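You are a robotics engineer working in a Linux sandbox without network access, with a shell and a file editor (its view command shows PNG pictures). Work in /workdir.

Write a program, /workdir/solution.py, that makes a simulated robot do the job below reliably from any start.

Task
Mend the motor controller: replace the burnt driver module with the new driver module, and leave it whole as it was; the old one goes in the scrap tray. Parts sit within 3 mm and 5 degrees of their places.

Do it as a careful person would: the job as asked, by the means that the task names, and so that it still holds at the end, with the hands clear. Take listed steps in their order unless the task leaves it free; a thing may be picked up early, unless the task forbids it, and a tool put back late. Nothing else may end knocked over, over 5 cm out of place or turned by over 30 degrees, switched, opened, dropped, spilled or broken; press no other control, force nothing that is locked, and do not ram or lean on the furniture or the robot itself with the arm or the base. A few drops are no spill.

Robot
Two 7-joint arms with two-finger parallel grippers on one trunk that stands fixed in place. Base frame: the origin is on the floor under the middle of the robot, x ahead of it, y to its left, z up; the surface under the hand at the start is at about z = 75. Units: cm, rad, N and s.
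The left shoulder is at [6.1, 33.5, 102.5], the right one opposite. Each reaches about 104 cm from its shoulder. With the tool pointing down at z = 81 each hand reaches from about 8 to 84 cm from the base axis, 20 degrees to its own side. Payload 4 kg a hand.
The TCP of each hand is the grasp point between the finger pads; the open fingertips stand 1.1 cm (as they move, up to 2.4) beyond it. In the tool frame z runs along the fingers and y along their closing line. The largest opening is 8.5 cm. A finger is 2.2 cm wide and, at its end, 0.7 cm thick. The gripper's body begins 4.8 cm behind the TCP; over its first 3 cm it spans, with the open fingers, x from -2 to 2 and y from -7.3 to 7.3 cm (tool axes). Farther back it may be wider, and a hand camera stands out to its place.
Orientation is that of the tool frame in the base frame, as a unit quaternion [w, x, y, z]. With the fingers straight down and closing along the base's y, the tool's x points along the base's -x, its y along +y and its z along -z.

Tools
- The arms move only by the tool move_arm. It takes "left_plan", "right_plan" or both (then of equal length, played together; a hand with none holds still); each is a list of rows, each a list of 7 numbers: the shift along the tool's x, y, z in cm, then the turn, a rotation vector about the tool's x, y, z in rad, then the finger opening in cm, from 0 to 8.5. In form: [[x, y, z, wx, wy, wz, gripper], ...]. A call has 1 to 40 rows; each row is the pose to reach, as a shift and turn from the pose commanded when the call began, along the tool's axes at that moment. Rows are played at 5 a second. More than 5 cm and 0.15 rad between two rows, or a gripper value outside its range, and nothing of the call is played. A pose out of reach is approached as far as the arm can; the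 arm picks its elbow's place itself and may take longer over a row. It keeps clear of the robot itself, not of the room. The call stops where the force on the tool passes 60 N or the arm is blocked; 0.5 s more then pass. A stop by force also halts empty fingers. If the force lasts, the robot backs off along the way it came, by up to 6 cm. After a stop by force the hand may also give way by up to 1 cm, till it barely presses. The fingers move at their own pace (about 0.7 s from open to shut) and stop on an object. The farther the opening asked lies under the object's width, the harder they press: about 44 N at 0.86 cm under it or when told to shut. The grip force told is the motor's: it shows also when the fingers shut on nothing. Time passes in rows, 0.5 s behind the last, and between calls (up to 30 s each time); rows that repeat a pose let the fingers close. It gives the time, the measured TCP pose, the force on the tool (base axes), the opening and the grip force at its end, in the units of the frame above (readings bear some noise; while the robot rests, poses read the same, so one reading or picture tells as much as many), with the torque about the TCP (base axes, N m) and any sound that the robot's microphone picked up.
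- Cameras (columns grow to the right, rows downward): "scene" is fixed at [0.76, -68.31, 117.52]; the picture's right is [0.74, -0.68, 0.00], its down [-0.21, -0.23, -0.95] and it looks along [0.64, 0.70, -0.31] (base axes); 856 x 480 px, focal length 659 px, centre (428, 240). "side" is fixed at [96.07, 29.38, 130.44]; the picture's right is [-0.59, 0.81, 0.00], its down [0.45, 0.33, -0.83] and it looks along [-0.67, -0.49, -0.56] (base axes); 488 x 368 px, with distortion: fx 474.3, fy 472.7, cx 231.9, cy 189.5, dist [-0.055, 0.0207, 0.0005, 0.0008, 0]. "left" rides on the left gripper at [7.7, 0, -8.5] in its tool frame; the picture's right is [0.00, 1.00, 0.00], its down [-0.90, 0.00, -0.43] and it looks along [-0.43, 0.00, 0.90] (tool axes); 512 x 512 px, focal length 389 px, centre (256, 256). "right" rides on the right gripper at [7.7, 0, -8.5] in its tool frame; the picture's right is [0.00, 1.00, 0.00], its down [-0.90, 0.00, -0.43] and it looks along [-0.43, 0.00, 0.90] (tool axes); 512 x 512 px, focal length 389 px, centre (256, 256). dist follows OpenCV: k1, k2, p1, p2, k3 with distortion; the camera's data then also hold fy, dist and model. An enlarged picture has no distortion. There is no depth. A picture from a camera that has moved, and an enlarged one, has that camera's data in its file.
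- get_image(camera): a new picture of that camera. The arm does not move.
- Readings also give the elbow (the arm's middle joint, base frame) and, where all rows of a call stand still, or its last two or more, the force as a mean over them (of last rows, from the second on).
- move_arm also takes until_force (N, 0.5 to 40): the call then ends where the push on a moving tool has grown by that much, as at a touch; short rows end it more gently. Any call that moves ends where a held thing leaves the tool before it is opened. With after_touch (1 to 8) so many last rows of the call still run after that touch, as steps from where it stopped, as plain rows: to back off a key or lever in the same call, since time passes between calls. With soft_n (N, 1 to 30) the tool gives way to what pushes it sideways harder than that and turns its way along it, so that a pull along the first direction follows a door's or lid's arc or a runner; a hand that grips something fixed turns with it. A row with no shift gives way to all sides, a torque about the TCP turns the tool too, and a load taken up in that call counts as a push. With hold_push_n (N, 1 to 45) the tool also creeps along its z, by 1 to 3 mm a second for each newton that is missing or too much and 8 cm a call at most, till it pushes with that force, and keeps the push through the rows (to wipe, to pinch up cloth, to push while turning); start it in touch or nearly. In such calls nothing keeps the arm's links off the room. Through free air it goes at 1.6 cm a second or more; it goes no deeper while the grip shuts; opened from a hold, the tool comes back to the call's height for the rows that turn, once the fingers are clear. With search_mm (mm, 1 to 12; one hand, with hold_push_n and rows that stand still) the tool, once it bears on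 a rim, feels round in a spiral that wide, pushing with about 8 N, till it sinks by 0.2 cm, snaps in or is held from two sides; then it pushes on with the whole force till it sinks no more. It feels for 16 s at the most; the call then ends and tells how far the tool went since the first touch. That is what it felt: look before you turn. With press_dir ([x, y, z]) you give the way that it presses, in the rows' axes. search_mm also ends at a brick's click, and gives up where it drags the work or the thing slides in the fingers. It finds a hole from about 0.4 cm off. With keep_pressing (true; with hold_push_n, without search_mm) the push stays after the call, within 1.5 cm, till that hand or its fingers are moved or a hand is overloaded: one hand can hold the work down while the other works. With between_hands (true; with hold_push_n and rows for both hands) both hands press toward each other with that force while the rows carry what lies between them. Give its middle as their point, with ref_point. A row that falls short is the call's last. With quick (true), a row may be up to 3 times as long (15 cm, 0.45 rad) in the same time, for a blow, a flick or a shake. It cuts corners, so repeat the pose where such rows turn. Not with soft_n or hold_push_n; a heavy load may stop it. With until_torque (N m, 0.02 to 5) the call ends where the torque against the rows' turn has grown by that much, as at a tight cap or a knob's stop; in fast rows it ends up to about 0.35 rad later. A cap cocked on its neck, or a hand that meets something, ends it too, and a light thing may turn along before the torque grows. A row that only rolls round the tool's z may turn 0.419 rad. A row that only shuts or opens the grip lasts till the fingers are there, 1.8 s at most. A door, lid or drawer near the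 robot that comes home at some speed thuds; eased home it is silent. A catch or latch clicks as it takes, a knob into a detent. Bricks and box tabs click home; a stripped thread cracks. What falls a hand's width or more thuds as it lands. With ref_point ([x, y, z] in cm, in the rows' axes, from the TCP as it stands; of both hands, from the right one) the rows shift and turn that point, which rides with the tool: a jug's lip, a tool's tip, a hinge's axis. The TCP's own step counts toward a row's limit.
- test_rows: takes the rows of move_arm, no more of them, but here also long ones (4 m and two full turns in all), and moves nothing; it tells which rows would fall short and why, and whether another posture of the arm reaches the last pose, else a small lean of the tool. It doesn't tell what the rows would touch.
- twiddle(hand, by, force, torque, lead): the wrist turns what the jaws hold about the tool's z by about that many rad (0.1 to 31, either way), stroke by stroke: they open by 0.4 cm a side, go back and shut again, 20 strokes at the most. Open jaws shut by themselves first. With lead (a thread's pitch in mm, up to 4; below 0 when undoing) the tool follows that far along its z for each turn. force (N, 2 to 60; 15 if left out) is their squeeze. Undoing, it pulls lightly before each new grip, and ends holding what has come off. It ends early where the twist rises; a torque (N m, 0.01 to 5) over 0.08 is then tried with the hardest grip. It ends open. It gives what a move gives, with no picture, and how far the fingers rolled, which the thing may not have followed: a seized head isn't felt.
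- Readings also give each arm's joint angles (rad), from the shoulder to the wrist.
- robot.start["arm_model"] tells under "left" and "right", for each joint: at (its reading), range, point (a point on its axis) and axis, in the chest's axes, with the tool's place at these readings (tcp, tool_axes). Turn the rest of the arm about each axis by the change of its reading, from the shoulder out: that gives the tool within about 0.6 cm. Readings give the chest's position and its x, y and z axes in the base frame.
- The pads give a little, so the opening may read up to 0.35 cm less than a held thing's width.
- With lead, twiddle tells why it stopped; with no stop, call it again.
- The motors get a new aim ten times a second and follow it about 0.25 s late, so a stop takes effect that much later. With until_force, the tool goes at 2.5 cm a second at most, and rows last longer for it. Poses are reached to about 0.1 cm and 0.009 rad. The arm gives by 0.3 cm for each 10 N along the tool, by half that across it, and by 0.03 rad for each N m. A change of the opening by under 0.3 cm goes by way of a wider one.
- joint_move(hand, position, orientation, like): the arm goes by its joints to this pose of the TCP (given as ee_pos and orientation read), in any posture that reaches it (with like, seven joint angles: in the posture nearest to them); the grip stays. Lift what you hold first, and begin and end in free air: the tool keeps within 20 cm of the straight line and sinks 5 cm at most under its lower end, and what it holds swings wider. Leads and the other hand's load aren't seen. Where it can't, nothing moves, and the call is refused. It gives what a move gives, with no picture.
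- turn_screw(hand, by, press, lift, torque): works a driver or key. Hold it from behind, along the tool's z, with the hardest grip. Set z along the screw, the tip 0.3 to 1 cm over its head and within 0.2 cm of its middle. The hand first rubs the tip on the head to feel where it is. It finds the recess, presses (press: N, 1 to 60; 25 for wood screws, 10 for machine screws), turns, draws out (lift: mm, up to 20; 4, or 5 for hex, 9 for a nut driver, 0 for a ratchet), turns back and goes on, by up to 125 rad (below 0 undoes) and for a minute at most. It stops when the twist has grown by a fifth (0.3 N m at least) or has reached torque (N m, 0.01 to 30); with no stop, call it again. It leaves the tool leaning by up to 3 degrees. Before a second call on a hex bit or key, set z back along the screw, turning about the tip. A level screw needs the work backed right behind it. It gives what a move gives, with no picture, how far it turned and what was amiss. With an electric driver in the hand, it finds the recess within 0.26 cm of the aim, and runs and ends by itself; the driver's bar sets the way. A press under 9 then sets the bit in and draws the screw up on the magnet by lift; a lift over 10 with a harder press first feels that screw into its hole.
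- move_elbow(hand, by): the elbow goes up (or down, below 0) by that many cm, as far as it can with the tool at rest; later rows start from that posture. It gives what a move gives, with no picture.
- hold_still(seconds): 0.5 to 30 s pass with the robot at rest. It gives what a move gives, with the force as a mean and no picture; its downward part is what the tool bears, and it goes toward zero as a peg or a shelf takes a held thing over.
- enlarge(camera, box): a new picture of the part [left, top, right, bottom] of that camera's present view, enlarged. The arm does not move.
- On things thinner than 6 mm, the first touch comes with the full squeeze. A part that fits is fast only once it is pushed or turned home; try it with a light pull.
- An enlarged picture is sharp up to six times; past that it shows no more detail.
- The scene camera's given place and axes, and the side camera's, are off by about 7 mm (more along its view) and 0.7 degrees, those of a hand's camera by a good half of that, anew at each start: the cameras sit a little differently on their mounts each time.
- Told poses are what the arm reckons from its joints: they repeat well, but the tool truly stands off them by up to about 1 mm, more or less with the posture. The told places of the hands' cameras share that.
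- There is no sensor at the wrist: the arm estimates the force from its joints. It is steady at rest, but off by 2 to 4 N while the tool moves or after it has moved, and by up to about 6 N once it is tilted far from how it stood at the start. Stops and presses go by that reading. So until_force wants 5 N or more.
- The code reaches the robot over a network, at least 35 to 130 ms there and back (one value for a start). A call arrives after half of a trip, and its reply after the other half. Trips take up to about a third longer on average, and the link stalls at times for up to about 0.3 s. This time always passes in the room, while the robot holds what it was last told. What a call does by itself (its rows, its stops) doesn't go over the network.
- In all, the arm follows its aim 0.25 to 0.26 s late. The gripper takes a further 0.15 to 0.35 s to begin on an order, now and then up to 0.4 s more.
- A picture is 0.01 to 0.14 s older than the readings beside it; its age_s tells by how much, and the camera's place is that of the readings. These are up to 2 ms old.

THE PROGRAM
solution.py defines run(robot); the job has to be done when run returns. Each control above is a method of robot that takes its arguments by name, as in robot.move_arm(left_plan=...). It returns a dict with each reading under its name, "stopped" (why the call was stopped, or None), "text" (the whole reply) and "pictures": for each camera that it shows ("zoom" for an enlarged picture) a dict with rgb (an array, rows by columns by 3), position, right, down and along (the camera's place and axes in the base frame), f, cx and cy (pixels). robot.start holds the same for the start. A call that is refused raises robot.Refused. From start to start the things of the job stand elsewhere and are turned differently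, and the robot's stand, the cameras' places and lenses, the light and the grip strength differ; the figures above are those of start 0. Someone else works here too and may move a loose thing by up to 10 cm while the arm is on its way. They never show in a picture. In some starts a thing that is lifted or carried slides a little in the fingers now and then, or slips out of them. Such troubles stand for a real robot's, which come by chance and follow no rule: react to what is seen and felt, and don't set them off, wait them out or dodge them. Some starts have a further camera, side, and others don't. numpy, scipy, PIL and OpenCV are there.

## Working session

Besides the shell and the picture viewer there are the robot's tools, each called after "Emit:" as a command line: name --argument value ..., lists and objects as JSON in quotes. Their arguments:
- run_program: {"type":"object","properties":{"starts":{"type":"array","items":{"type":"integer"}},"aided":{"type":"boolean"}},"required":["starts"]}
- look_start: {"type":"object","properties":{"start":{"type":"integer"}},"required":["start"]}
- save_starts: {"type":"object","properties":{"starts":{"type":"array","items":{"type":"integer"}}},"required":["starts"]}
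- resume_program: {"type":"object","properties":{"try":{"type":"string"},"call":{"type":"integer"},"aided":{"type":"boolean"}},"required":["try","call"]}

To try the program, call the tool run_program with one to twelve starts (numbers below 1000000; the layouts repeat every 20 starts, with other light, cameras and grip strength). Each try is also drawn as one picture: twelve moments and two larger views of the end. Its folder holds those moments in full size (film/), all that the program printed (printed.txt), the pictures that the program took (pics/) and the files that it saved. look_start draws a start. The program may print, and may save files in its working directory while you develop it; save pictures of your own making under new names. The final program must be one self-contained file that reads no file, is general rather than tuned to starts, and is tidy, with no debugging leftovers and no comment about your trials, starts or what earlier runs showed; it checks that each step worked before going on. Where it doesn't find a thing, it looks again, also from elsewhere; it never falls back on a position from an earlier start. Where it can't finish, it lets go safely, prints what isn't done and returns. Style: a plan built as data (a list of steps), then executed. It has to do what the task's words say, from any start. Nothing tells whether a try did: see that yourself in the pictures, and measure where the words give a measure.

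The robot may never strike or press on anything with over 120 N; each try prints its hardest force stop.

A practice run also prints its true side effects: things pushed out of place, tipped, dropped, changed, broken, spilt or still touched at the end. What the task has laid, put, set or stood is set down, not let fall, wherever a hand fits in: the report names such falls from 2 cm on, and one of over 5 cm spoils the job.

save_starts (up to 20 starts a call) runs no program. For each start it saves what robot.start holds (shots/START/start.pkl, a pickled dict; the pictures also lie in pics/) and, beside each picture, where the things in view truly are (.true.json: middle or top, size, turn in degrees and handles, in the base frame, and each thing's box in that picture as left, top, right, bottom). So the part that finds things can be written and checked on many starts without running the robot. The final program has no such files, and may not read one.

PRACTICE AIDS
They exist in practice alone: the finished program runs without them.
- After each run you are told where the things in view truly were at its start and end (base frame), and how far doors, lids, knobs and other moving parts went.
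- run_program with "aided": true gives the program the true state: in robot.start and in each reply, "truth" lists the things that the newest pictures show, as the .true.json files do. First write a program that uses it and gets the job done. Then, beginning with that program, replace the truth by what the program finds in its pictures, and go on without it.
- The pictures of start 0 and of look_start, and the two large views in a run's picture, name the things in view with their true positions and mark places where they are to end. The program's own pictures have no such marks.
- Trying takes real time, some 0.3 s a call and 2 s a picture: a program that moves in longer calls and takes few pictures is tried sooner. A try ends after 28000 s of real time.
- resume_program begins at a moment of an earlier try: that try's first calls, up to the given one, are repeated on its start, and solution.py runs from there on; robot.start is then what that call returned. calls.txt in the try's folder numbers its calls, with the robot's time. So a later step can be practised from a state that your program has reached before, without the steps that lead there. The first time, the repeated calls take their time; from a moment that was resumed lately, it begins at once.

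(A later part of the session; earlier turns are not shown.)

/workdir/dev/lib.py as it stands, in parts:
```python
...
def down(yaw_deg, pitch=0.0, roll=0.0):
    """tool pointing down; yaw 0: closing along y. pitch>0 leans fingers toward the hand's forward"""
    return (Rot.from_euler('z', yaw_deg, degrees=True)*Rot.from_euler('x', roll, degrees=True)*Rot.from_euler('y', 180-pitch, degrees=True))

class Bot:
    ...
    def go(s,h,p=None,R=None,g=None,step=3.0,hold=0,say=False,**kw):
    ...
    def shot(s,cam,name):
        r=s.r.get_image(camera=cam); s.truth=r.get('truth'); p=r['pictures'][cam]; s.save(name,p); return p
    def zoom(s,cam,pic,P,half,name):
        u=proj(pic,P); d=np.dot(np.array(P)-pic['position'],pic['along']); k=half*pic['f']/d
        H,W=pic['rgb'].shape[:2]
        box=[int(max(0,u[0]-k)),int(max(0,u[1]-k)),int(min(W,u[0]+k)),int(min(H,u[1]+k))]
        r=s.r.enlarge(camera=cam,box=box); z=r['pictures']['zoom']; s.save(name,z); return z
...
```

View /workdir/runs/002_start0/a0z.png

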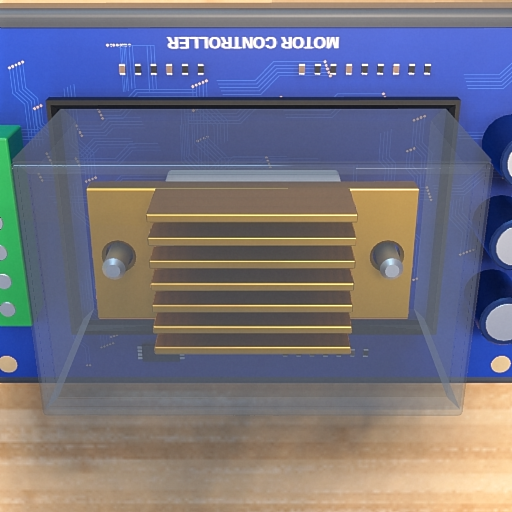

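View /workdir/runs/002_start0/a1z.png

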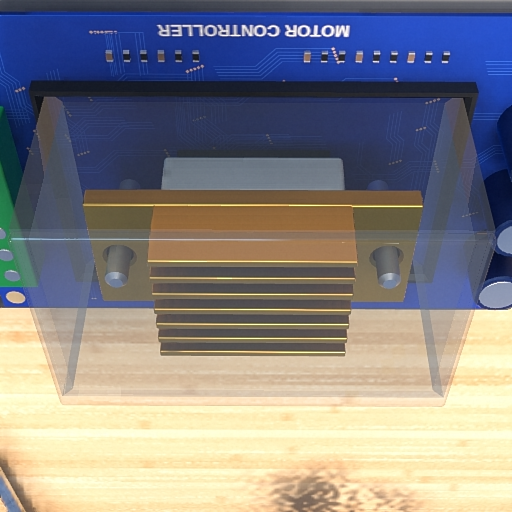

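View /workdir/runs/002_start0/a2z.png

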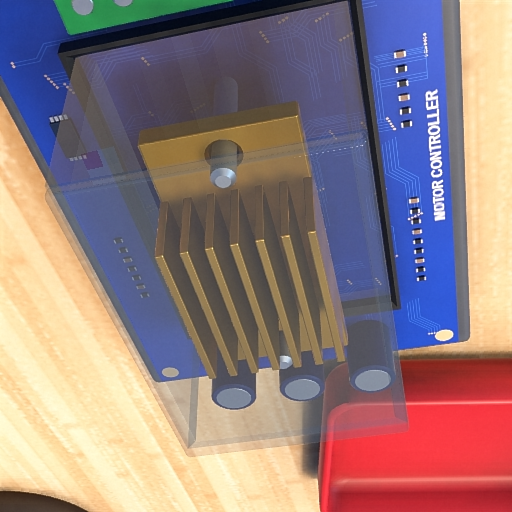

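View /workdir/runs/002_start0/m0z.png

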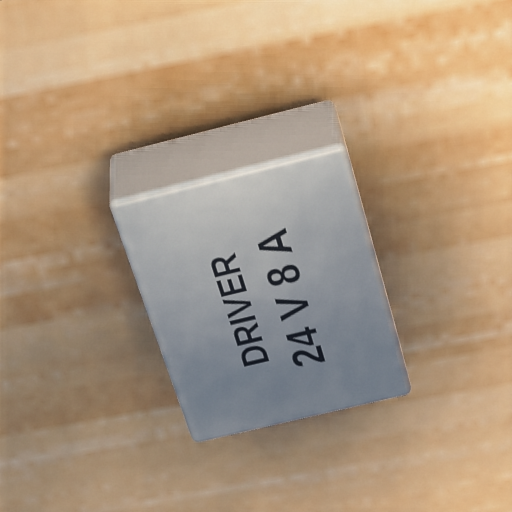

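```bash
cd /workdir; cat > dev/e2.py <<'E'
def run(robot):
    b=Bot(robot)
    C=np.array([51.5,-6.5,0.])
    h='right'
    def T(*n):
        for t in b.truth:
            if any(k in t['name'] for k in n): print('   TRUE',t)
    b.go('left',[45,35,108])
    b.go(h,C+[0,0,90],down(-90))
    p=b.shot(h,'b0'); b.zoom(h,p,C+[0,0,79],6,'b0z')
    b.go(h,C+[0,0,81])
    p=b.shot(h,'b1')
    b.go(h,g=5.0,hold=3,say=True)
    p=b.shot(h,'b2')
    b.go(h,C+[0,0,82],step=0.3,hold=2)
    b.go(h,C+[0,0,88],step=1,hold=2)
    p=b.shot(h,'b3'); T('guard')
    G=np.array([38,-22,0.])
    b.go(h,G+[0,0,88])
    b.go(h,G+[0,0,80])
    b.go(h,G+[0,0,78.5],step=0.15,until_force=6,say=True)
    b.go(h,g=8.5)
    b.go(h,G+[0,0,88])
    p=b.shot(h,'b4'); b.zoom(h,p,G+[0,0,77],7,'b4z'); T('guard')
    b.go(h,C+[0,0,88])
    p=b.shot(h,'b5'); b.zoom(h,p,C+[0,0,79],5,'b5z')
    b.go(h,C+[0,0,81.5],g=5)
    b.go(h,g=2.5,hold=3)
    p=b.shot(h,'b6')
    b.go(h,C+[0,0,83.5],step=0.3,hold=2)
    b.go(h,C+[0,0,88],step=1,hold=2)
    p=b.shot(h,'b7'); T('sink')
    S=np.array([38,-8,0.])
    b.go(h,S+[0,0,88])
    b.go(h,S+[0,0,79])
    b.go(h,S+[0,0,77],step=0.15,until_force=6)
    b.go(h,g=6)
    b.go(h,S+[0,0,88],g=8.5)
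    p=b.shot(h,'b8'); b.zoom(h,p,S+[0,0,76],5,'b8z'); T('sink')
    b.go(h,C+[0,0,86])
    p=b.shot(h,'b9'); b.zoom(h,p,C+[0,0,78],5,'b9z')
    b.go(h,C+[0,0,79.8],g=4.5)
    b.go(h,g=2.3,hold=3)
    p=b.shot(h,'c0')
    b.go(h,C+[0,0,81.8],step=0.3,hold=2,say=True)
    b.go(h,C+[0,0,88],step=1,hold=2)
    p=b.shot(h,'c1'); T('burnt')
    Y=np.array([47.1,7.9,0])
    b.go(h,Y+[0,0,88])
    b.go(h,Y+[0,0,79.5])
    b.go(h,Y+[0,0,77.5],step=0.15,until_force=6)
    b.go(h,g=4.5)
    b.go(h,Y+[0,0,88])
    b.go(h,g=8.5)
    p=b.shot(h,'c2'); T('burnt')
    b.go(h,C+[0,0,86])
    p=b.shot(h,'c3'); b.zoom(h,p,C+[0,0,77],5.5,'c3z')
    b.go(h,C+[0,0,86],down(0))
    p=b.shot(h,'c4'); b.zoom(h,p,C+[0,0,77],5.5,'c4z')
    b.go(h,C+[-5,0,86],down(0,30))
    p=b.shot(h,'c5'); b.zoom(h,p,C+[0,0,77],5.5,'c5z')
    p=b.shot('side','si'); b.zoom('side',p,C+[0,0,77],8,'siz')
    p=b.shot('scene','sc'); b.zoom('scene',p,C+[0,0,77],8,'scz')
E
cat dev/lib.py dev/e2.py > solution.py
cat > dev/mont.py <<'E'
import sys,cv2,numpy as np,os
def mont(files,out,cols=3,size=512):
    ims=[]
    for f in files:
        im=cv2.imread(f) if isinstance(f,str) else f
        s=size/max(im.shape[:2]); im=cv2.resize(im,None,fx=s,fy=s,interpolation=cv2.INTER_AREA if s<1 else cv2.INTER_CUBIC)
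        c=np.zeros((size,size,3),np.uint8); c[:im.shape[0],:im.shape[1]]=im[:size,:size]
        if isinstance(f,str): cv2.putText(c,'/'.join(f.split('/')[-3:])[-30:],(3,14),0,0.45,(255,0,255),1)
        ims.append(c)
    while len(ims)%cols: ims.append(np.zeros_like(ims[0]))
    cv2.imwrite(out,np.vstack([np.hstack(ims[i:i+cols]) for i in range(0,len(ims),cols)]))
if __name__=='__main__':
    mont(sys.argv[4:],sys.argv[1],int(sys.argv[2]),int(sys.argv[3]))
E
```

```text
(no output)
```

Emit:
run_program --starts '[0]' --aided true

```text
start 0: the program ran to its end; ended at 67 s after 63 calls; force stops 0; side effects: none; picture: runs/003_start0/film.png
truly, at the start (base frame, cm): heat sink middle [51.5, -6.5, 79.7], turned -90.0 degrees; new driver module middle [59.9, -29.6, 75.9], turned -176.0 degrees; clear guard middle [51.5, -6.5, 79.1], turned -90.0 degrees; burnt driver module middle [51.5, -6.5, 77.8], turned -90.0 degrees; scrap top [47.1, 7.9, 75.4], turned -101.0 degrees; scrap tray middle [47.1, 7.9, 76.0], turned -101.0 degrees; magnifying glass middle [72.0, 15.0, 75.9], turned -160.0 degrees; motor controller middle [51.5, -6.5, 77.5], turned -90.0 degrees; module pad middle [52.0, -20.0, 75.3], turned -90.0 degrees; debug plug middle [66.0, 42.0, 76.2], turned -90.0 degrees; solder wire dispenser middle [63.5, -47.8, 75.8], turned 2.0 degrees; controller board middle [72.0, -35.0, 75.8], turned -83.0 degrees; knurled nut middle [72.0, 42.0, 75.7], turned -90.0 degrees; black needle probe middle [65.9, 48.6, 78.3], turned -90.0 degrees; green needle probe middle [70.1, 48.6, 78.3], turned -90.0 degrees
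truly, at the end (base frame, cm): heat sink middle [38.1, -8.0, 76.0], turned -90.0 degrees; new driver module middle [59.9, -29.6, 75.9], turned -176.0 degrees; clear guard middle [38.1, -22.0, 77.2], turned -90.0 degrees; burnt driver module middle [47.2, 7.9, 76.3], turned -90.0 degrees; scrap top [47.1, 7.9, 75.4], turned -101.0 degrees; motor controller middle [51.5, -6.6, 77.5], turned -90.0 degrees; scrap tray middle [47.1, 7.9, 76.0], turned -101.0 degrees; module pad middle [52.0, -20.0, 75.3], turned -90.0 degrees; cross screwdriver middle [74.0, -16.5, 76.5], turned -175.0 degrees; magnifying glass middle [72.0, 15.0, 75.9], turned -160.0 degrees; debug plug middle [66.0, 42.0, 76.2], turned -90.0 degrees; controller board middle [72.0, -35.0, 75.8], turned -83.0 degrees; antistatic brush middle [82.2, -24.0, 75.6], turned -172.0 degrees; red needle probe middle [65.9, 55.8, 78.3], turned -90.0 degrees; knurled nut middle [72.0, 42.0, 75.7], turned -90.0 degrees; white needle probe middle [65.9, 59.4, 78.3], turned -90.0 degrees
left_elbow: [14.0, 38.3, 143.51]
right_ee_pos: [51.53, -6.52, 81.82]
right_orientation: [0.001, 0.706, 0.708, -0.002]
right_ft_force: [-0.4, -0.6, -1.2]
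right_mean force: [-0.26, -0.62, -1.24]
right_wrist_torque: [0.05, -0.21, 0.14]
right_finger_gap: 3.01
right_gripper_force: 25.9
right_joint angles: [0.134, 0.885, -0.71, 1.503, 0.644, 1.002, 0.555]
right_elbow: [38.12, -29.4, 129.51]
right joints allow a turn about the tool's z of: [4.887, -2.793]
chest position: [-0.0, -0.0, 102.48]
chest axes: [[1.0, 0.0, 0.0], [0.0, 1.0, 0.0], [0.0, 0.0, 1.0]]
heard: pop
go right [51.5 -6.5 88. ] g 2.3 -> [51.51, -6.6, 88.01] rerr [-0.001  0.001 -0.   ] F [0.7, 1.0, 0.1] T [-0.03, -0.01, 0.13] gap 3.01 25.9 None 49.3
   TRUE {'name': 'burnt driver module', 'centre': [51.5, -6.6, 86.0], 'size': [4.0, 3.0, 1.8], 'yaw': -90.0, 'tilt': 0, 'foot_top_z': [85.1, 86.9]}
go right [47.1  7.9 88. ] g 2.3 -> [47.17, 7.78, 87.98] rerr [ 0.003 -0.003  0.   ] F [-0.7, -1.1, 0.5] T [0.03, -0.32, 0.03] gap 3.01 26.0 None 51.2
go right [47.1  7.9 79.5] g 2.3 -> [47.11, 7.84, 79.51] rerr [ 0.004 -0.001  0.   ] F [-0.1, 0.9, 0.9] T [-0.13, -0.22, 0.05] gap 3.01 25.6 None 52.3
go right [47.1  7.9 77.5] g 2.3 -> [47.17, 7.91, 78.26] rerr [ 0.004 -0.001  0.   ] F [-1.5, 0.0, 2.8] T [0.0, -0.46, 0.07] gap 3.01 26.2 stopped in row 12 (right hand): the force on the tool changed by as much as was asked; the commanded pose now lies on the row's line, as far along as the tool got 55.4
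go right [47.17  7.91 78.26] g 4.5 -> [47.17, 7.91, 78.26] rerr [0. 0. 0.] F [-1.3, -0.2, 2.4] T [0.0, -0.42, 0.09] gap 4.5 0.0 None 56.7
go right [47.1  7.9 88. ] g 4.5 -> [47.07, 7.83, 88.02] rerr [ 0.001 -0.001  0.   ] F [-0.7, -0.9, -0.6] T [0.16, -0.36, 0.08] gap 4.5 0.1 None 58.1
go right [47.1  7.9 88. ] g 8.5 -> [47.07, 7.85, 88.03] rerr [ 0.001 -0.001  0.   ] F [-0.3, -1.0, -0.1] T [0.15, -0.29, 0.06] gap 8.49 0.1 None 59.5
   TRUE {'name': 'burnt driver module', 'centre': [47.2, 7.9, 76.3], 'size': [4.0, 3.0, 1.8], 'yaw': -90.0, 'tilt': 0, 'foot_top_z': [75.4, 77.1]}
go right [51.5 -6.5 86. ] g 8.5 -> [51.49, -6.6, 86.04] rerr [ 0.001 -0.001 -0.001] F [0.2, 0.0, 0.7] T [-0.08, -0.04, 0.0] gap 8.49 0.0 None 61.5
go right [51.5 -6.5 86. ] g 8.5 -> [51.5, -6.61, 86.01] rerr [-0.004  0.004 -0.002] F [-0.2, 0.6, -0.2] T [-0.11, -0.23, -0.07] gap 8.49 0.1 None 64.8
go right [46.5 -6.5 86. ] g 8.5 -> [46.51, -6.54, 86.02] rerr [-0.001 -0.    -0.004] F [-1.3, 0.0, 0.4] T [-0.07, -0.3, -0.04] gap 8.49 0.1 None 66.6
```

```bash
cd /workdir; grep -E "^go|TRUE|heard" runs/003_start0/printed.txt | cut -c1-210 | head -36; cd runs/003_start0; python3 ../../dev/mont.py /tmp/m1.png 3 512 b0z.png b2.png b3.png b4z.png b5z.png b7.png; python3 ../../dev/mont.py /tmp/m2.png 3 512 b8z.png b9z.png c1.png c3z.png c4z.png c5z.png
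```

```text
go left [ 45.  35. 108.] g 8.5 -> [44.99, 35.04, 108.04] rerr [-0.    -0.002 -0.   ] F [1.0, -0.6, -0.5] T [0.08, 0.19, -0.04] gap 8.53 0.0 None 2.4
go right [51.5 -6.5 90. ] g 8.5 -> [51.47, -6.44, 89.98] rerr [-0.003 -0.    -0.   ] F [0.3, -0.2, 0.8] T [-0.03, -0.19, -0.04] gap 8.53 0.0 None 5.8
go right [51.5 -6.5 81. ] g 8.5 -> [51.43, -6.46, 81.03] rerr [-0.001  0.001  0.003] F [0.1, 0.0, 0.7] T [0.09, -0.14, -0.02] gap 8.53 0.0 None 7.1
go right [51.5 -6.5 81. ] g 5.0 -> [51.48, -6.48, 81.06] rerr [-0.003  0.     0.003] F [-0.1, -0.1, 3.3] T [0.05, -0.17, 0.01] gap 5.61 25.4 None 9.2
go right [51.5 -6.5 82. ] g 5.0 -> [51.48, -6.47, 82.0] rerr [-0.003  0.     0.003] F [-1.0, 0.4, -0.5] T [0.07, -0.33, -0.11] gap 5.61 25.1 None 11.0
go right [51.5 -6.5 88. ] g 5.0 -> [51.45, -6.47, 87.99] rerr [-0.003  0.     0.003] F [-0.2, 1.1, -0.6] T [-0.03, -0.08, 0.04] gap 5.61 25.5 None 13.2
   TRUE {'name': 'clear guard', 'centre': [51.5, -6.5, 86.1], 'size': [9.0, 5.6, 4.5], 'yaw': -90.0, 'tilt': 0, 'foot_top_z': [83.8, 88.3]}
go right [ 38. -22.  88.] g 5.0 -> [37.97, -21.97, 88.05] rerr [ 0.    -0.003  0.003] F [0.7, 1.0, -0.2] T [-0.12, 0.07, 0.05] gap 5.61 25.8 None 15.3
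go right [ 38. -22.  80.] g 5.0 -> [38.01, -22.01, 79.94] rerr [ 0.  0. -0.] F [-1.0, 0.7, 0.3] T [-0.07, -0.26, 0.19] gap 5.61 26.0 None 16.5
go right [ 38.  -22.   78.5] g 5.0 -> [38.02, -21.97, 79.19] rerr [0.    0.    0.003] F [-0.4, 0.6, 0.5] T [-0.12, -0.1, 0.23] gap 5.61 25.6 stopped in row 8 (right hand): the force on the tool changed by as mu
go right [ 38.02 -21.97  79.19] g 8.5 -> [38.03, -21.97, 79.19] rerr [0. 0. 0.] F [-0.6, 0.9, 0.3] T [-0.16, -0.15, 0.25] gap 8.53 0.0 None 19.8
go right [ 38. -22.  88.] g 8.5 -> [37.9, -21.98, 87.99] rerr [ 0.    -0.003 -0.001] F [-1.1, 0.6, -0.1] T [-0.03, -0.31, -0.06] gap 8.53 0.0 None 21.0
   TRUE {'name': 'clear guard', 'centre': [38.1, -22.0, 77.2], 'size': [9.0, 5.6, 4.5], 'yaw': -90.0, 'tilt': 0, 'foot_top_z': [75.0, 79.5]}
go right [51.5 -6.5 88. ] g 8.5 -> [51.5, -6.57, 87.97] rerr [-0.003  0.003 -0.   ] F [-0.2, 0.4, 0.0] T [-0.01, -0.24, 0.04] gap 8.53 0.2 None 23.1
go right [51.5 -6.5 81.5] g 5 -> [51.49, -6.48, 81.53] rerr [-0.003 -0.    -0.001] F [-0.7, -0.4, 0.9] T [0.09, -0.3, 0.03] gap 4.99 0.1 None 24.5
go right [51.5 -6.5 81.5] g 2.5 -> [51.48, -6.49, 81.53] rerr [-0.003 -0.    -0.001] F [-0.4, -0.6, 0.9] T [0.08, -0.25, 0.01] gap 3.19 26.4 None 26.5
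go right [51.5 -6.5 83.5] g 2.5 -> [51.54, -6.54, 83.51] rerr [-0.003 -0.    -0.001] F [-0.9, -0.2, -1.3] T [0.0, -0.27, 0.03] gap 3.19 26.1 None 29.0
go right [51.5 -6.5 88. ] g 2.5 -> [51.55, -6.54, 88.03] rerr [-0.003 -0.    -0.001] F [-0.5, 0.0, -0.7] T [-0.08, -0.24, -0.05] gap 3.19 25.6 None 31.0
   TRUE {'name': 'heat sink', 'centre': [51.6, -6.6, 86.2], 'size': [7.2, 3.2, 2.1], 'yaw': -90.0, 'tilt': 0, 'foot_top_z': [85.1, 87.2]}
go right [38. -8. 88.] g 2.5 -> [38.0, -8.04, 88.06] rerr [-0.001 -0.001 -0.001] F [0.6, 0.6, 0.0] T [-0.15, -0.11, 0.0] gap 3.19 26.4 None 32.6
go right [38. -8. 79.] g 2.5 -> [37.98, -8.05, 78.99] rerr [-0.003 -0.    -0.001] F [-0.6, 0.0, 0.6] T [0.09, -0.25, 0.05] gap 3.19 26.0 None 33.8
go right [38. -8. 77.] g 2.5 -> [38.0, -8.01, 77.86] rerr [-0.003 -0.     0.   ] F [-0.4, 0.6, 0.8] T [-0.1, -0.18, 0.07] gap 3.19 25.9 stopped in row 11 (right hand): the force on the tool changed by as much a
go right [38.   -8.01 77.86] g 6 -> [38.0, -8.01, 77.86] rerr [0. 0. 0.] F [-0.5, 0.7, 0.9] T [-0.08, -0.21, 0.07] gap 6.01 0.0 None 37.7
go right [38. -8. 88.] g 8.5 -> [37.97, -8.06, 88.04] rerr [ 0.    -0.    -0.001] F [0.0, 0.2, 0.1] T [-0.07, -0.1, -0.12] gap 8.53 0.1 None 39.2
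   TRUE {'name': 'heat sink', 'centre': [38.1, -8.0, 76.0], 'size': [7.2, 3.2, 2.1], 'yaw': -90.0, 'tilt': 0, 'foot_top_z': [75.0, 77.1]}
go right [51.5 -6.5 86. ] g 8.5 -> [51.54, -6.55, 86.0] rerr [ 0.001  0.004 -0.   ] F [-0.8, 0.7, 1.3] T [-0.16, -0.18, 0.07] gap 8.53 0.1 None 40.9
go right [51.5 -6.5 79.8] g 4.5 -> [51.55, -6.49, 79.79] rerr [-0.001  0.001 -0.   ] F [-0.5, -0.3, 0.7] T [-0.04, -0.4, 0.22] gap 4.53 0.1 None 42.3
go right [51.5 -6.5 79.8] g 2.3 -> [51.51, -6.52, 79.8] rerr [-0.001  0.001 -0.   ] F [-0.2, -0.1, 0.3] T [0.0, -0.29, 0.17] gap 3.01 26.1 None 44.5
go right [51.5 -6.5 81.8] g 2.3 -> [51.53, -6.52, 81.82] rerr [-0.001  0.001 -0.   ] F [-0.4, -0.6, -1.2] T [0.05, -0.21, 0.14] gap 3.01 25.9 None 47.0
heard: pop
go right [51.5 -6.5 88. ] g 2.3 -> [51.51, -6.6, 88.01] rerr [-0.001  0.001 -0.   ] F [0.7, 1.0, 0.1] T [-0.03, -0.01, 0.13] gap 3.01 25.9 None 49.3
   TRUE {'name': 'burnt driver module', 'centre': [51.5, -6.6, 86.0], 'size': [4.0, 3.0, 1.8], 'yaw': -90.0, 'tilt': 0, 'foot_top_z': [85.1, 86.9]}
go right [47.1  7.9 88. ] g 2.3 -> [47.17, 7.78, 87.98] rerr [ 0.003 -0.003  0.   ] F [-0.7, -1.1, 0.5] T [0.03, -0.32, 0.03] gap 3.01 26.0 None 51.2
go right [47.1  7.9 79.5] g 2.3 -> [47.11, 7.84, 79.51] rerr [ 0.004 -0.001  0.   ] F [-0.1, 0.9, 0.9] T [-0.13, -0.22, 0.05] gap 3.01 25.6 None 52.3
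go right [47.1  7.9 77.5] g 2.3 -> [47.17, 7.91, 78.26] rerr [ 0.004 -0.001  0.   ] F [-1.5, 0.0, 2.8] T [0.0, -0.46, 0.07] gap 3.01 26.2 stopped in row 12 (right hand): the force on the tool changed by as much
go right [47.17  7.91 78.26] g 4.5 -> [47.17, 7.91, 78.26] rerr [0. 0. 0.] F [-1.3, -0.2, 2.4] T [0.0, -0.42, 0.09] gap 4.5 0.0 None 56.7
```

View /tmp/m1.png

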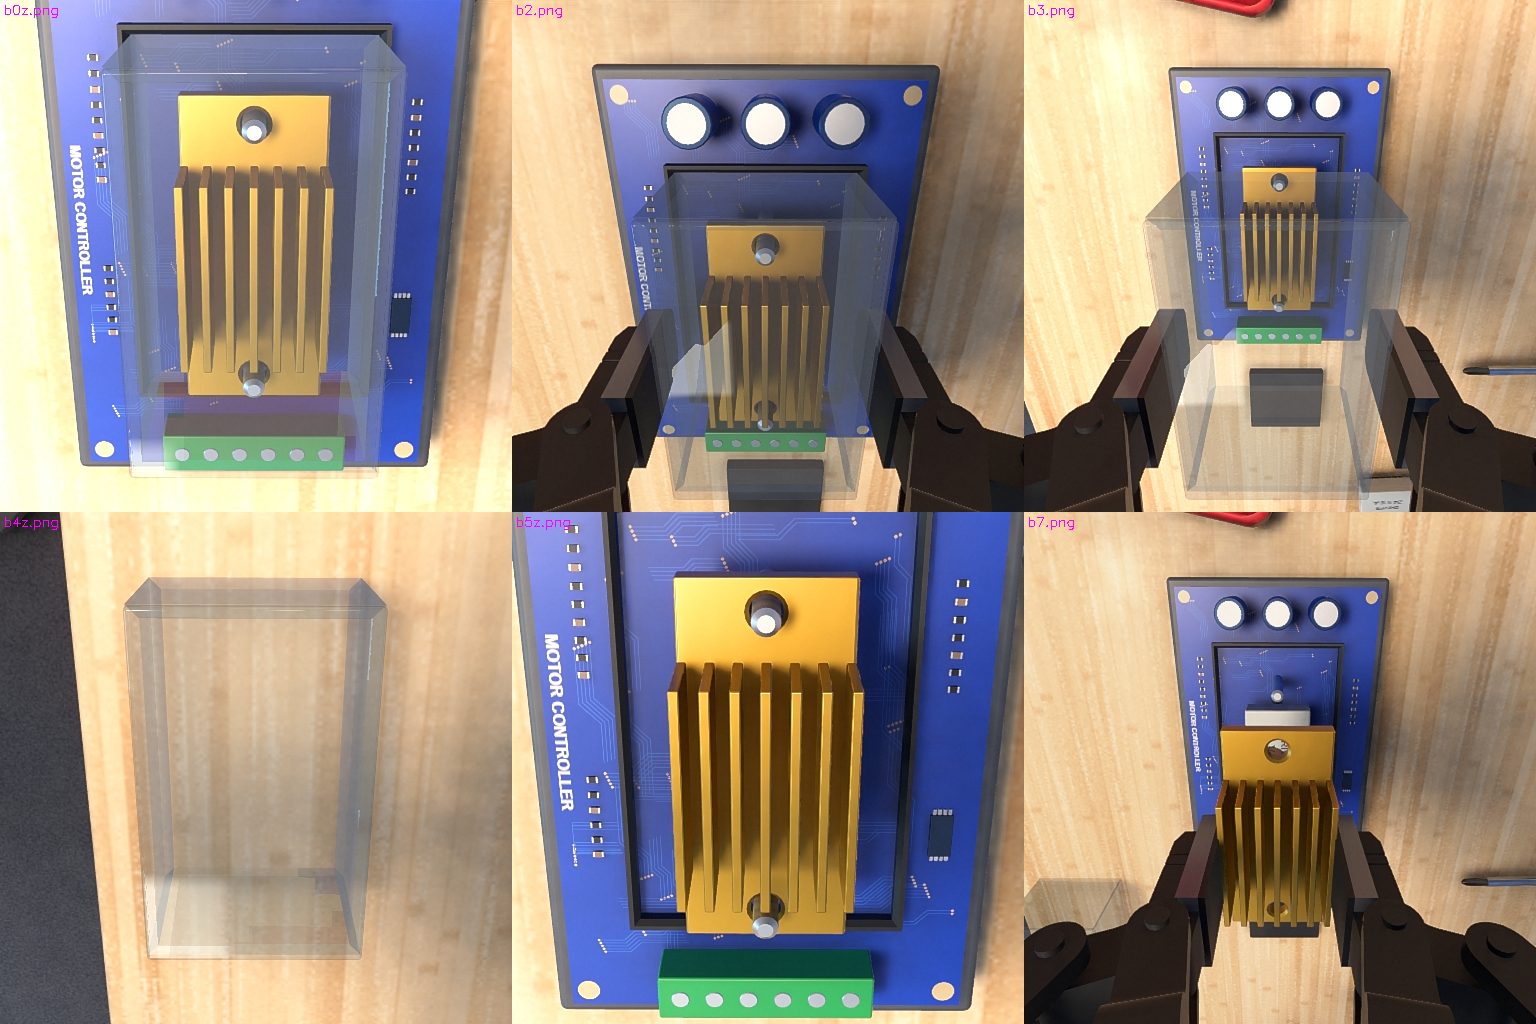

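View /tmp/m2.png

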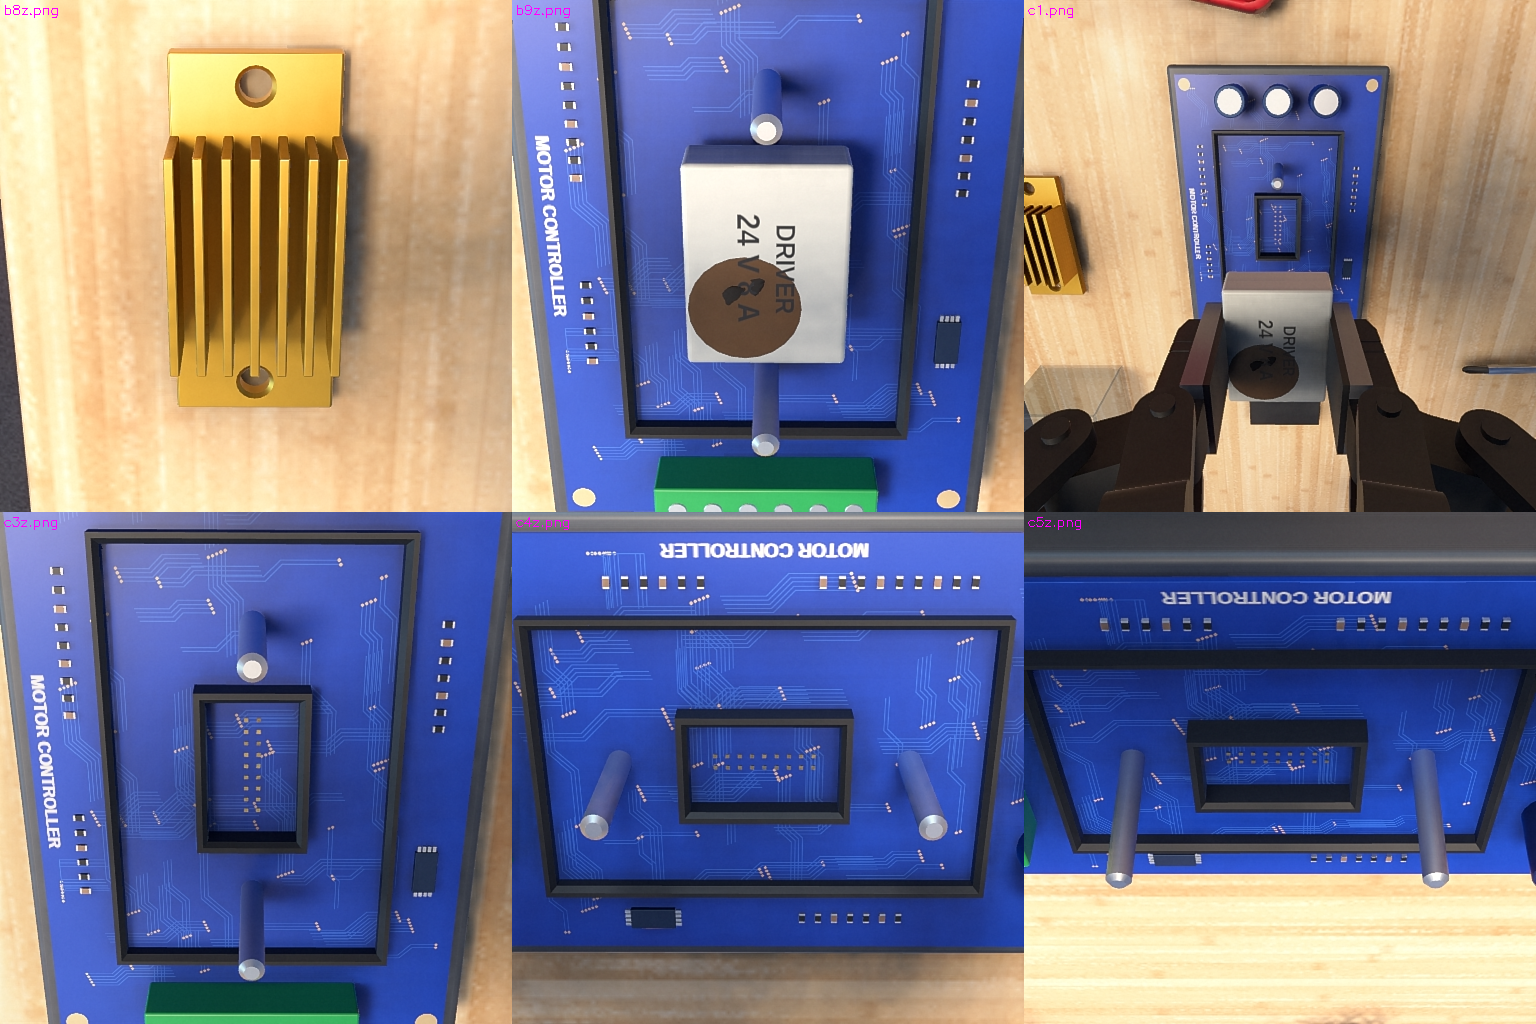

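```bash
cd /workdir; python3 dev/mont.py /tmp/m1.png 5 384 $(for i in $(seq 0 19); do echo shots/$i/pics/000_right.png; done); python3 dev/mont.py /tmp/m2.png 5 384 $(for i in $(seq 0 19); do echo shots/$i/pics/000_left.png; done)
```

```text
(no output)
```

View /tmp/m1.png

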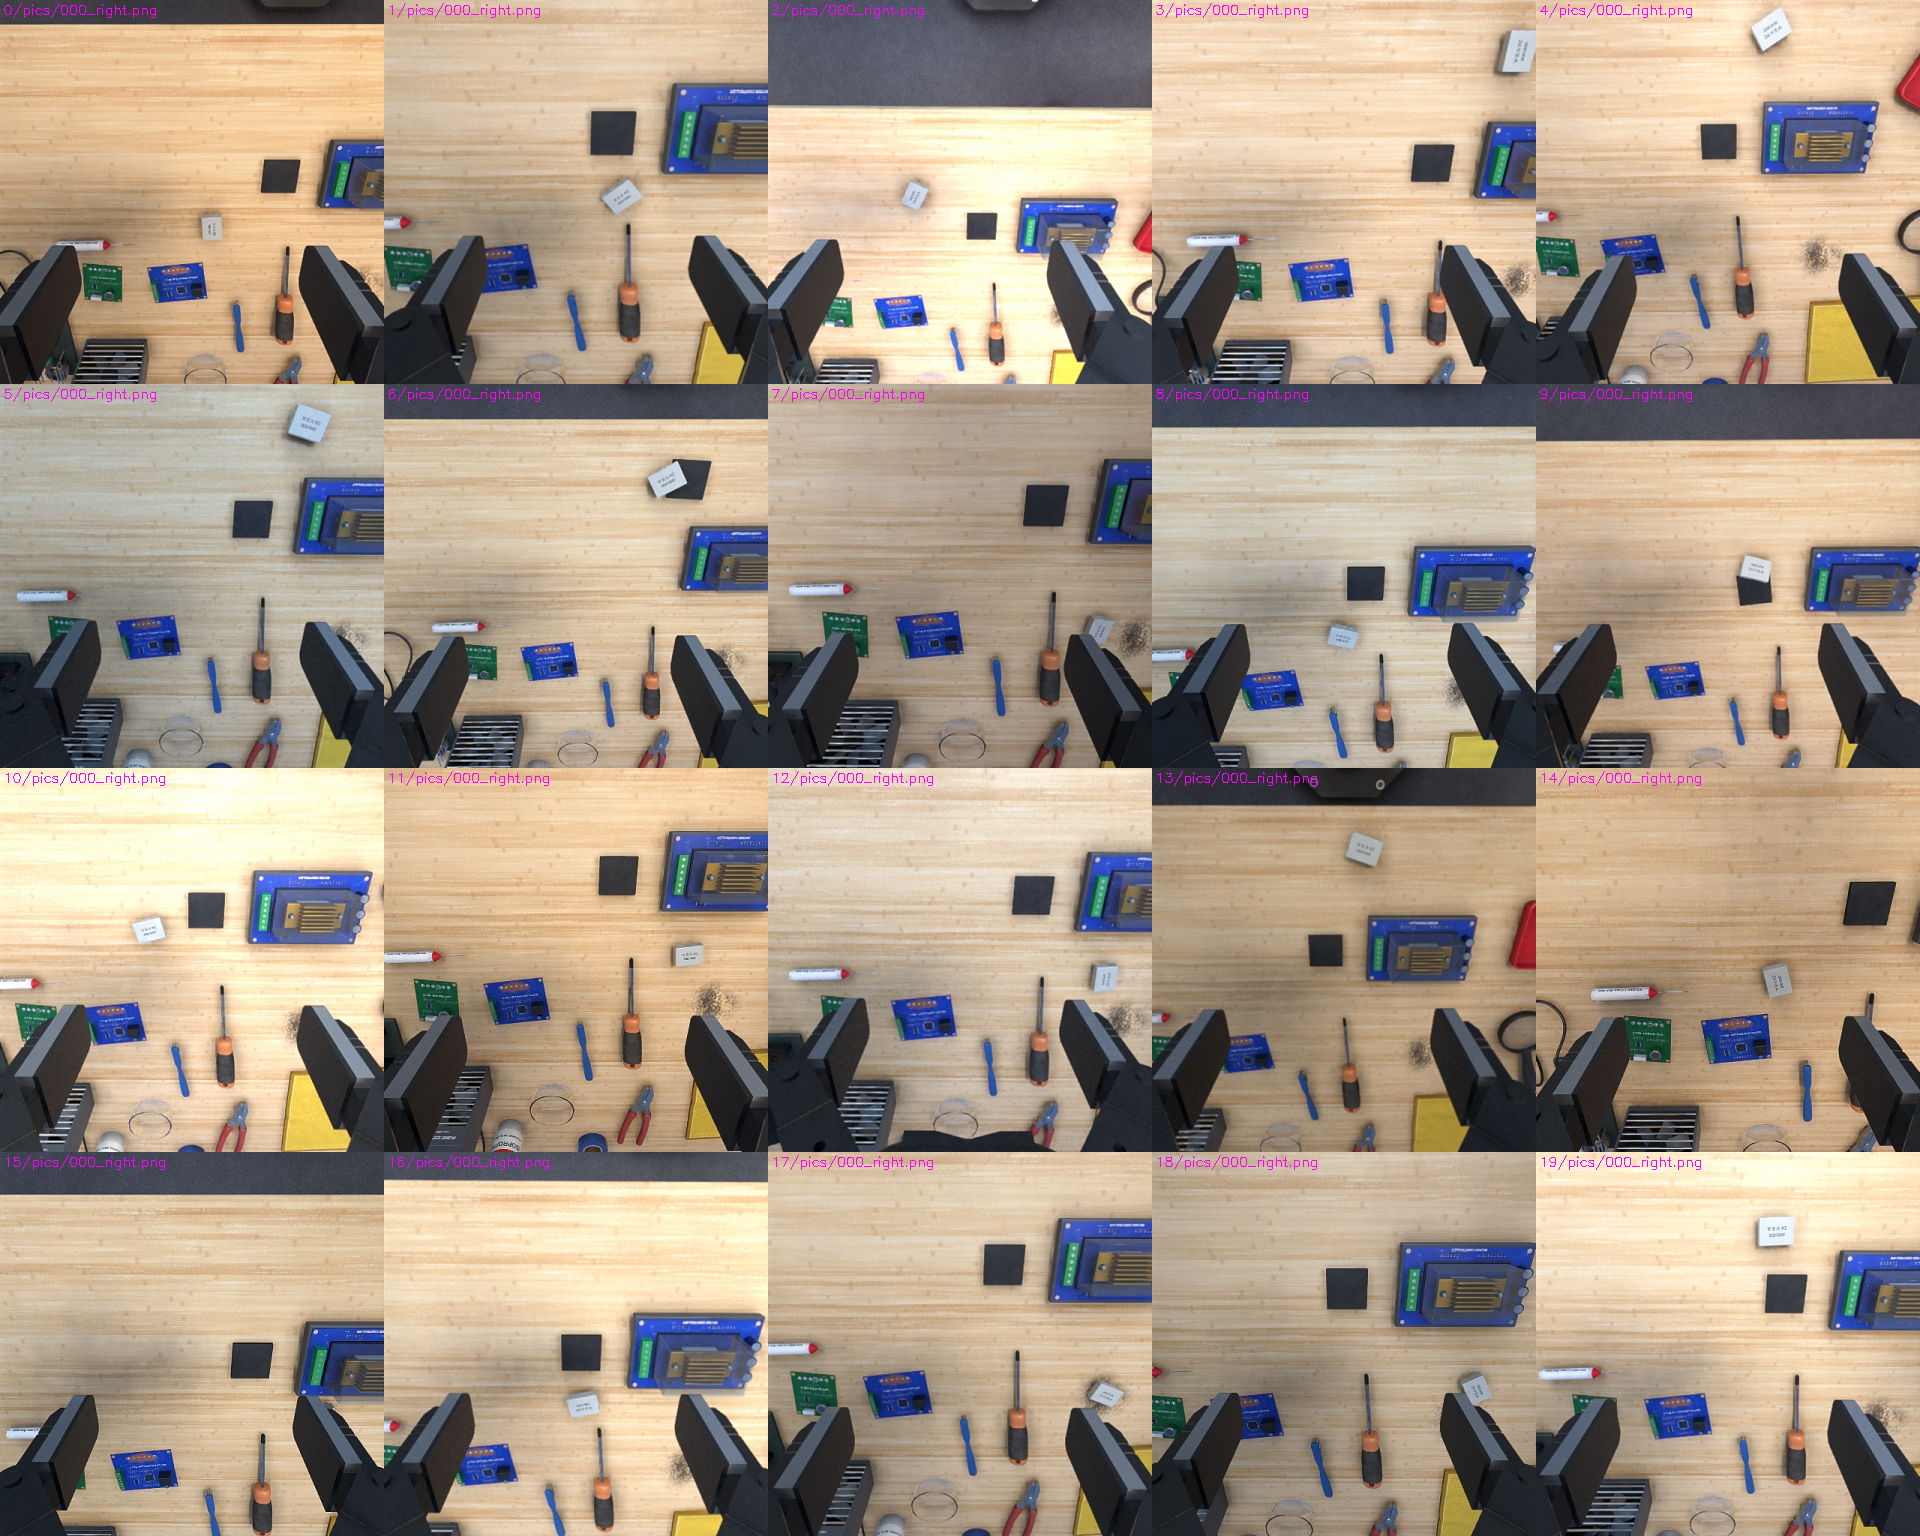

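View /tmp/m2.png

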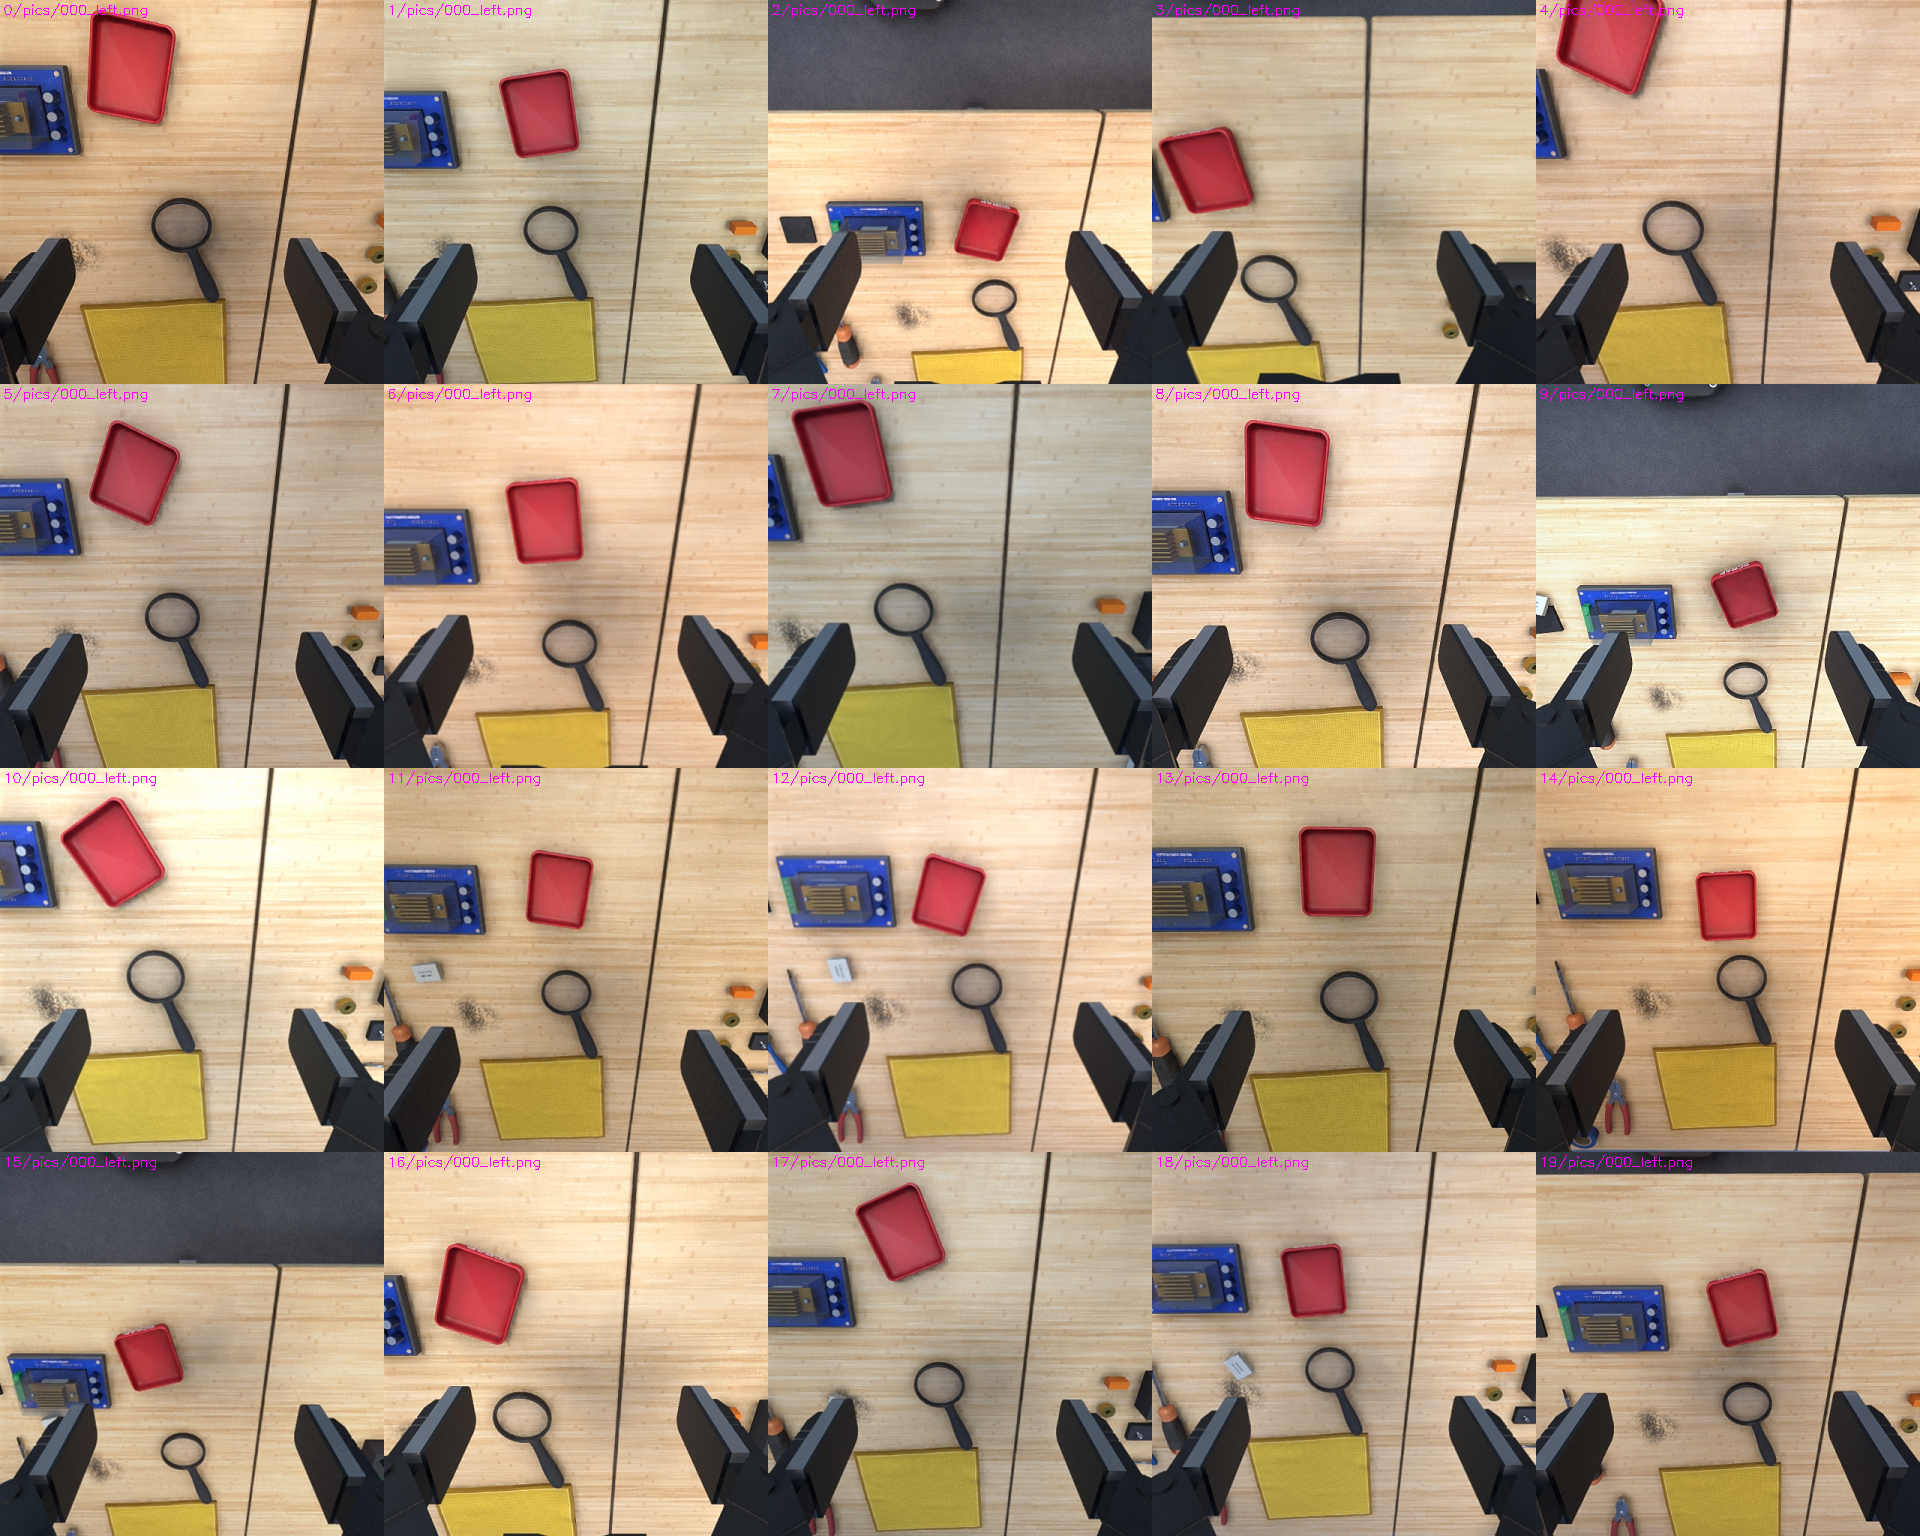

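Emit:
save_starts --starts '[20,21,22,23,24,25,26,27,28,29,30,31,32,33,34,35,36,37,38,39]'

```text
shots/20: start.pkl, pics/000_scene.true.json, pics/000_right.true.json, pics/000_left.true.json, pics/000_side.true.json
shots/21: start.pkl, pics/000_scene.true.json, pics/000_right.true.json, pics/000_left.true.json, pics/000_side.true.json
shots/22: start.pkl, pics/000_scene.true.json, pics/000_right.true.json, pics/000_left.true.json, pics/000_side.true.json
shots/23: start.pkl, pics/000_scene.true.json, pics/000_right.true.json, pics/000_left.true.json, pics/000_side.true.json
shots/24: start.pkl, pics/000_scene.true.json, pics/000_right.true.json, pics/000_left.true.json, pics/000_side.true.json
shots/25: start.pkl, pics/000_scene.true.json, pics/000_right.true.json, pics/000_left.true.json, pics/000_side.true.json
shots/26: start.pkl, pics/000_scene.true.json, pics/000_right.true.json, pics/000_left.true.json, pics/000_side.true.json
shots/27: start.pkl, pics/000_scene.true.json, pics/000_right.true.json, pics/000_left.true.json, pics/000_side.true.json
shots/28: start.pkl, pics/000_scene.true.json, pics/000_right.true.json, pics/000_left.true.json, pics/000_side.true.json
shots/29: start.pkl, pics/000_scene.true.json, pics/000_right.true.json, pics/000_left.true.json, pics/000_side.true.json
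shots/30: start.pkl, pics/000_scene.true.json, pics/000_right.true.json, pics/000_left.true.json, pics/000_side.true.json
shots/31: start.pkl, pics/000_scene.true.json, pics/000_right.true.json, pics/000_left.true.json, pics/000_side.true.json
shots/32: start.pkl, pics/000_scene.true.json, pics/000_right.true.json, pics/000_left.true.json, pics/000_side.true.json
shots/33: start.pkl, pics/000_scene.true.json, pics/000_right.true.json, pics/000_left.true.json, pics/000_side.true.json
shots/34: start.pkl, pics/000_scene.true.json, pics/000_right.true.json, pics/000_left.true.json, pics/000_side.true.json
shots/35: start.pkl, pics/000_scene.true.json, pics/000_right.true.json, pics/000_left.true.json, pics/000_side.true.json
shots/36: start.pkl, pics/000_scene.true.json, pics/000_right.true.json, pics/000_left.true.json, pics/000_side.true.json
shots/37: start.pkl, pics/000_scene.true.json, pics/000_right.true.json, pics/000_left.true.json, pics/000_side.true.json
shots/38: start.pkl, pics/000_scene.true.json, pics/000_right.true.json, pics/000_left.true.json, pics/000_side.true.json
shots/39: start.pkl, pics/000_scene.true.json, pics/000_right.true.json, pics/000_left.true.json, pics/000_side.true.json
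```

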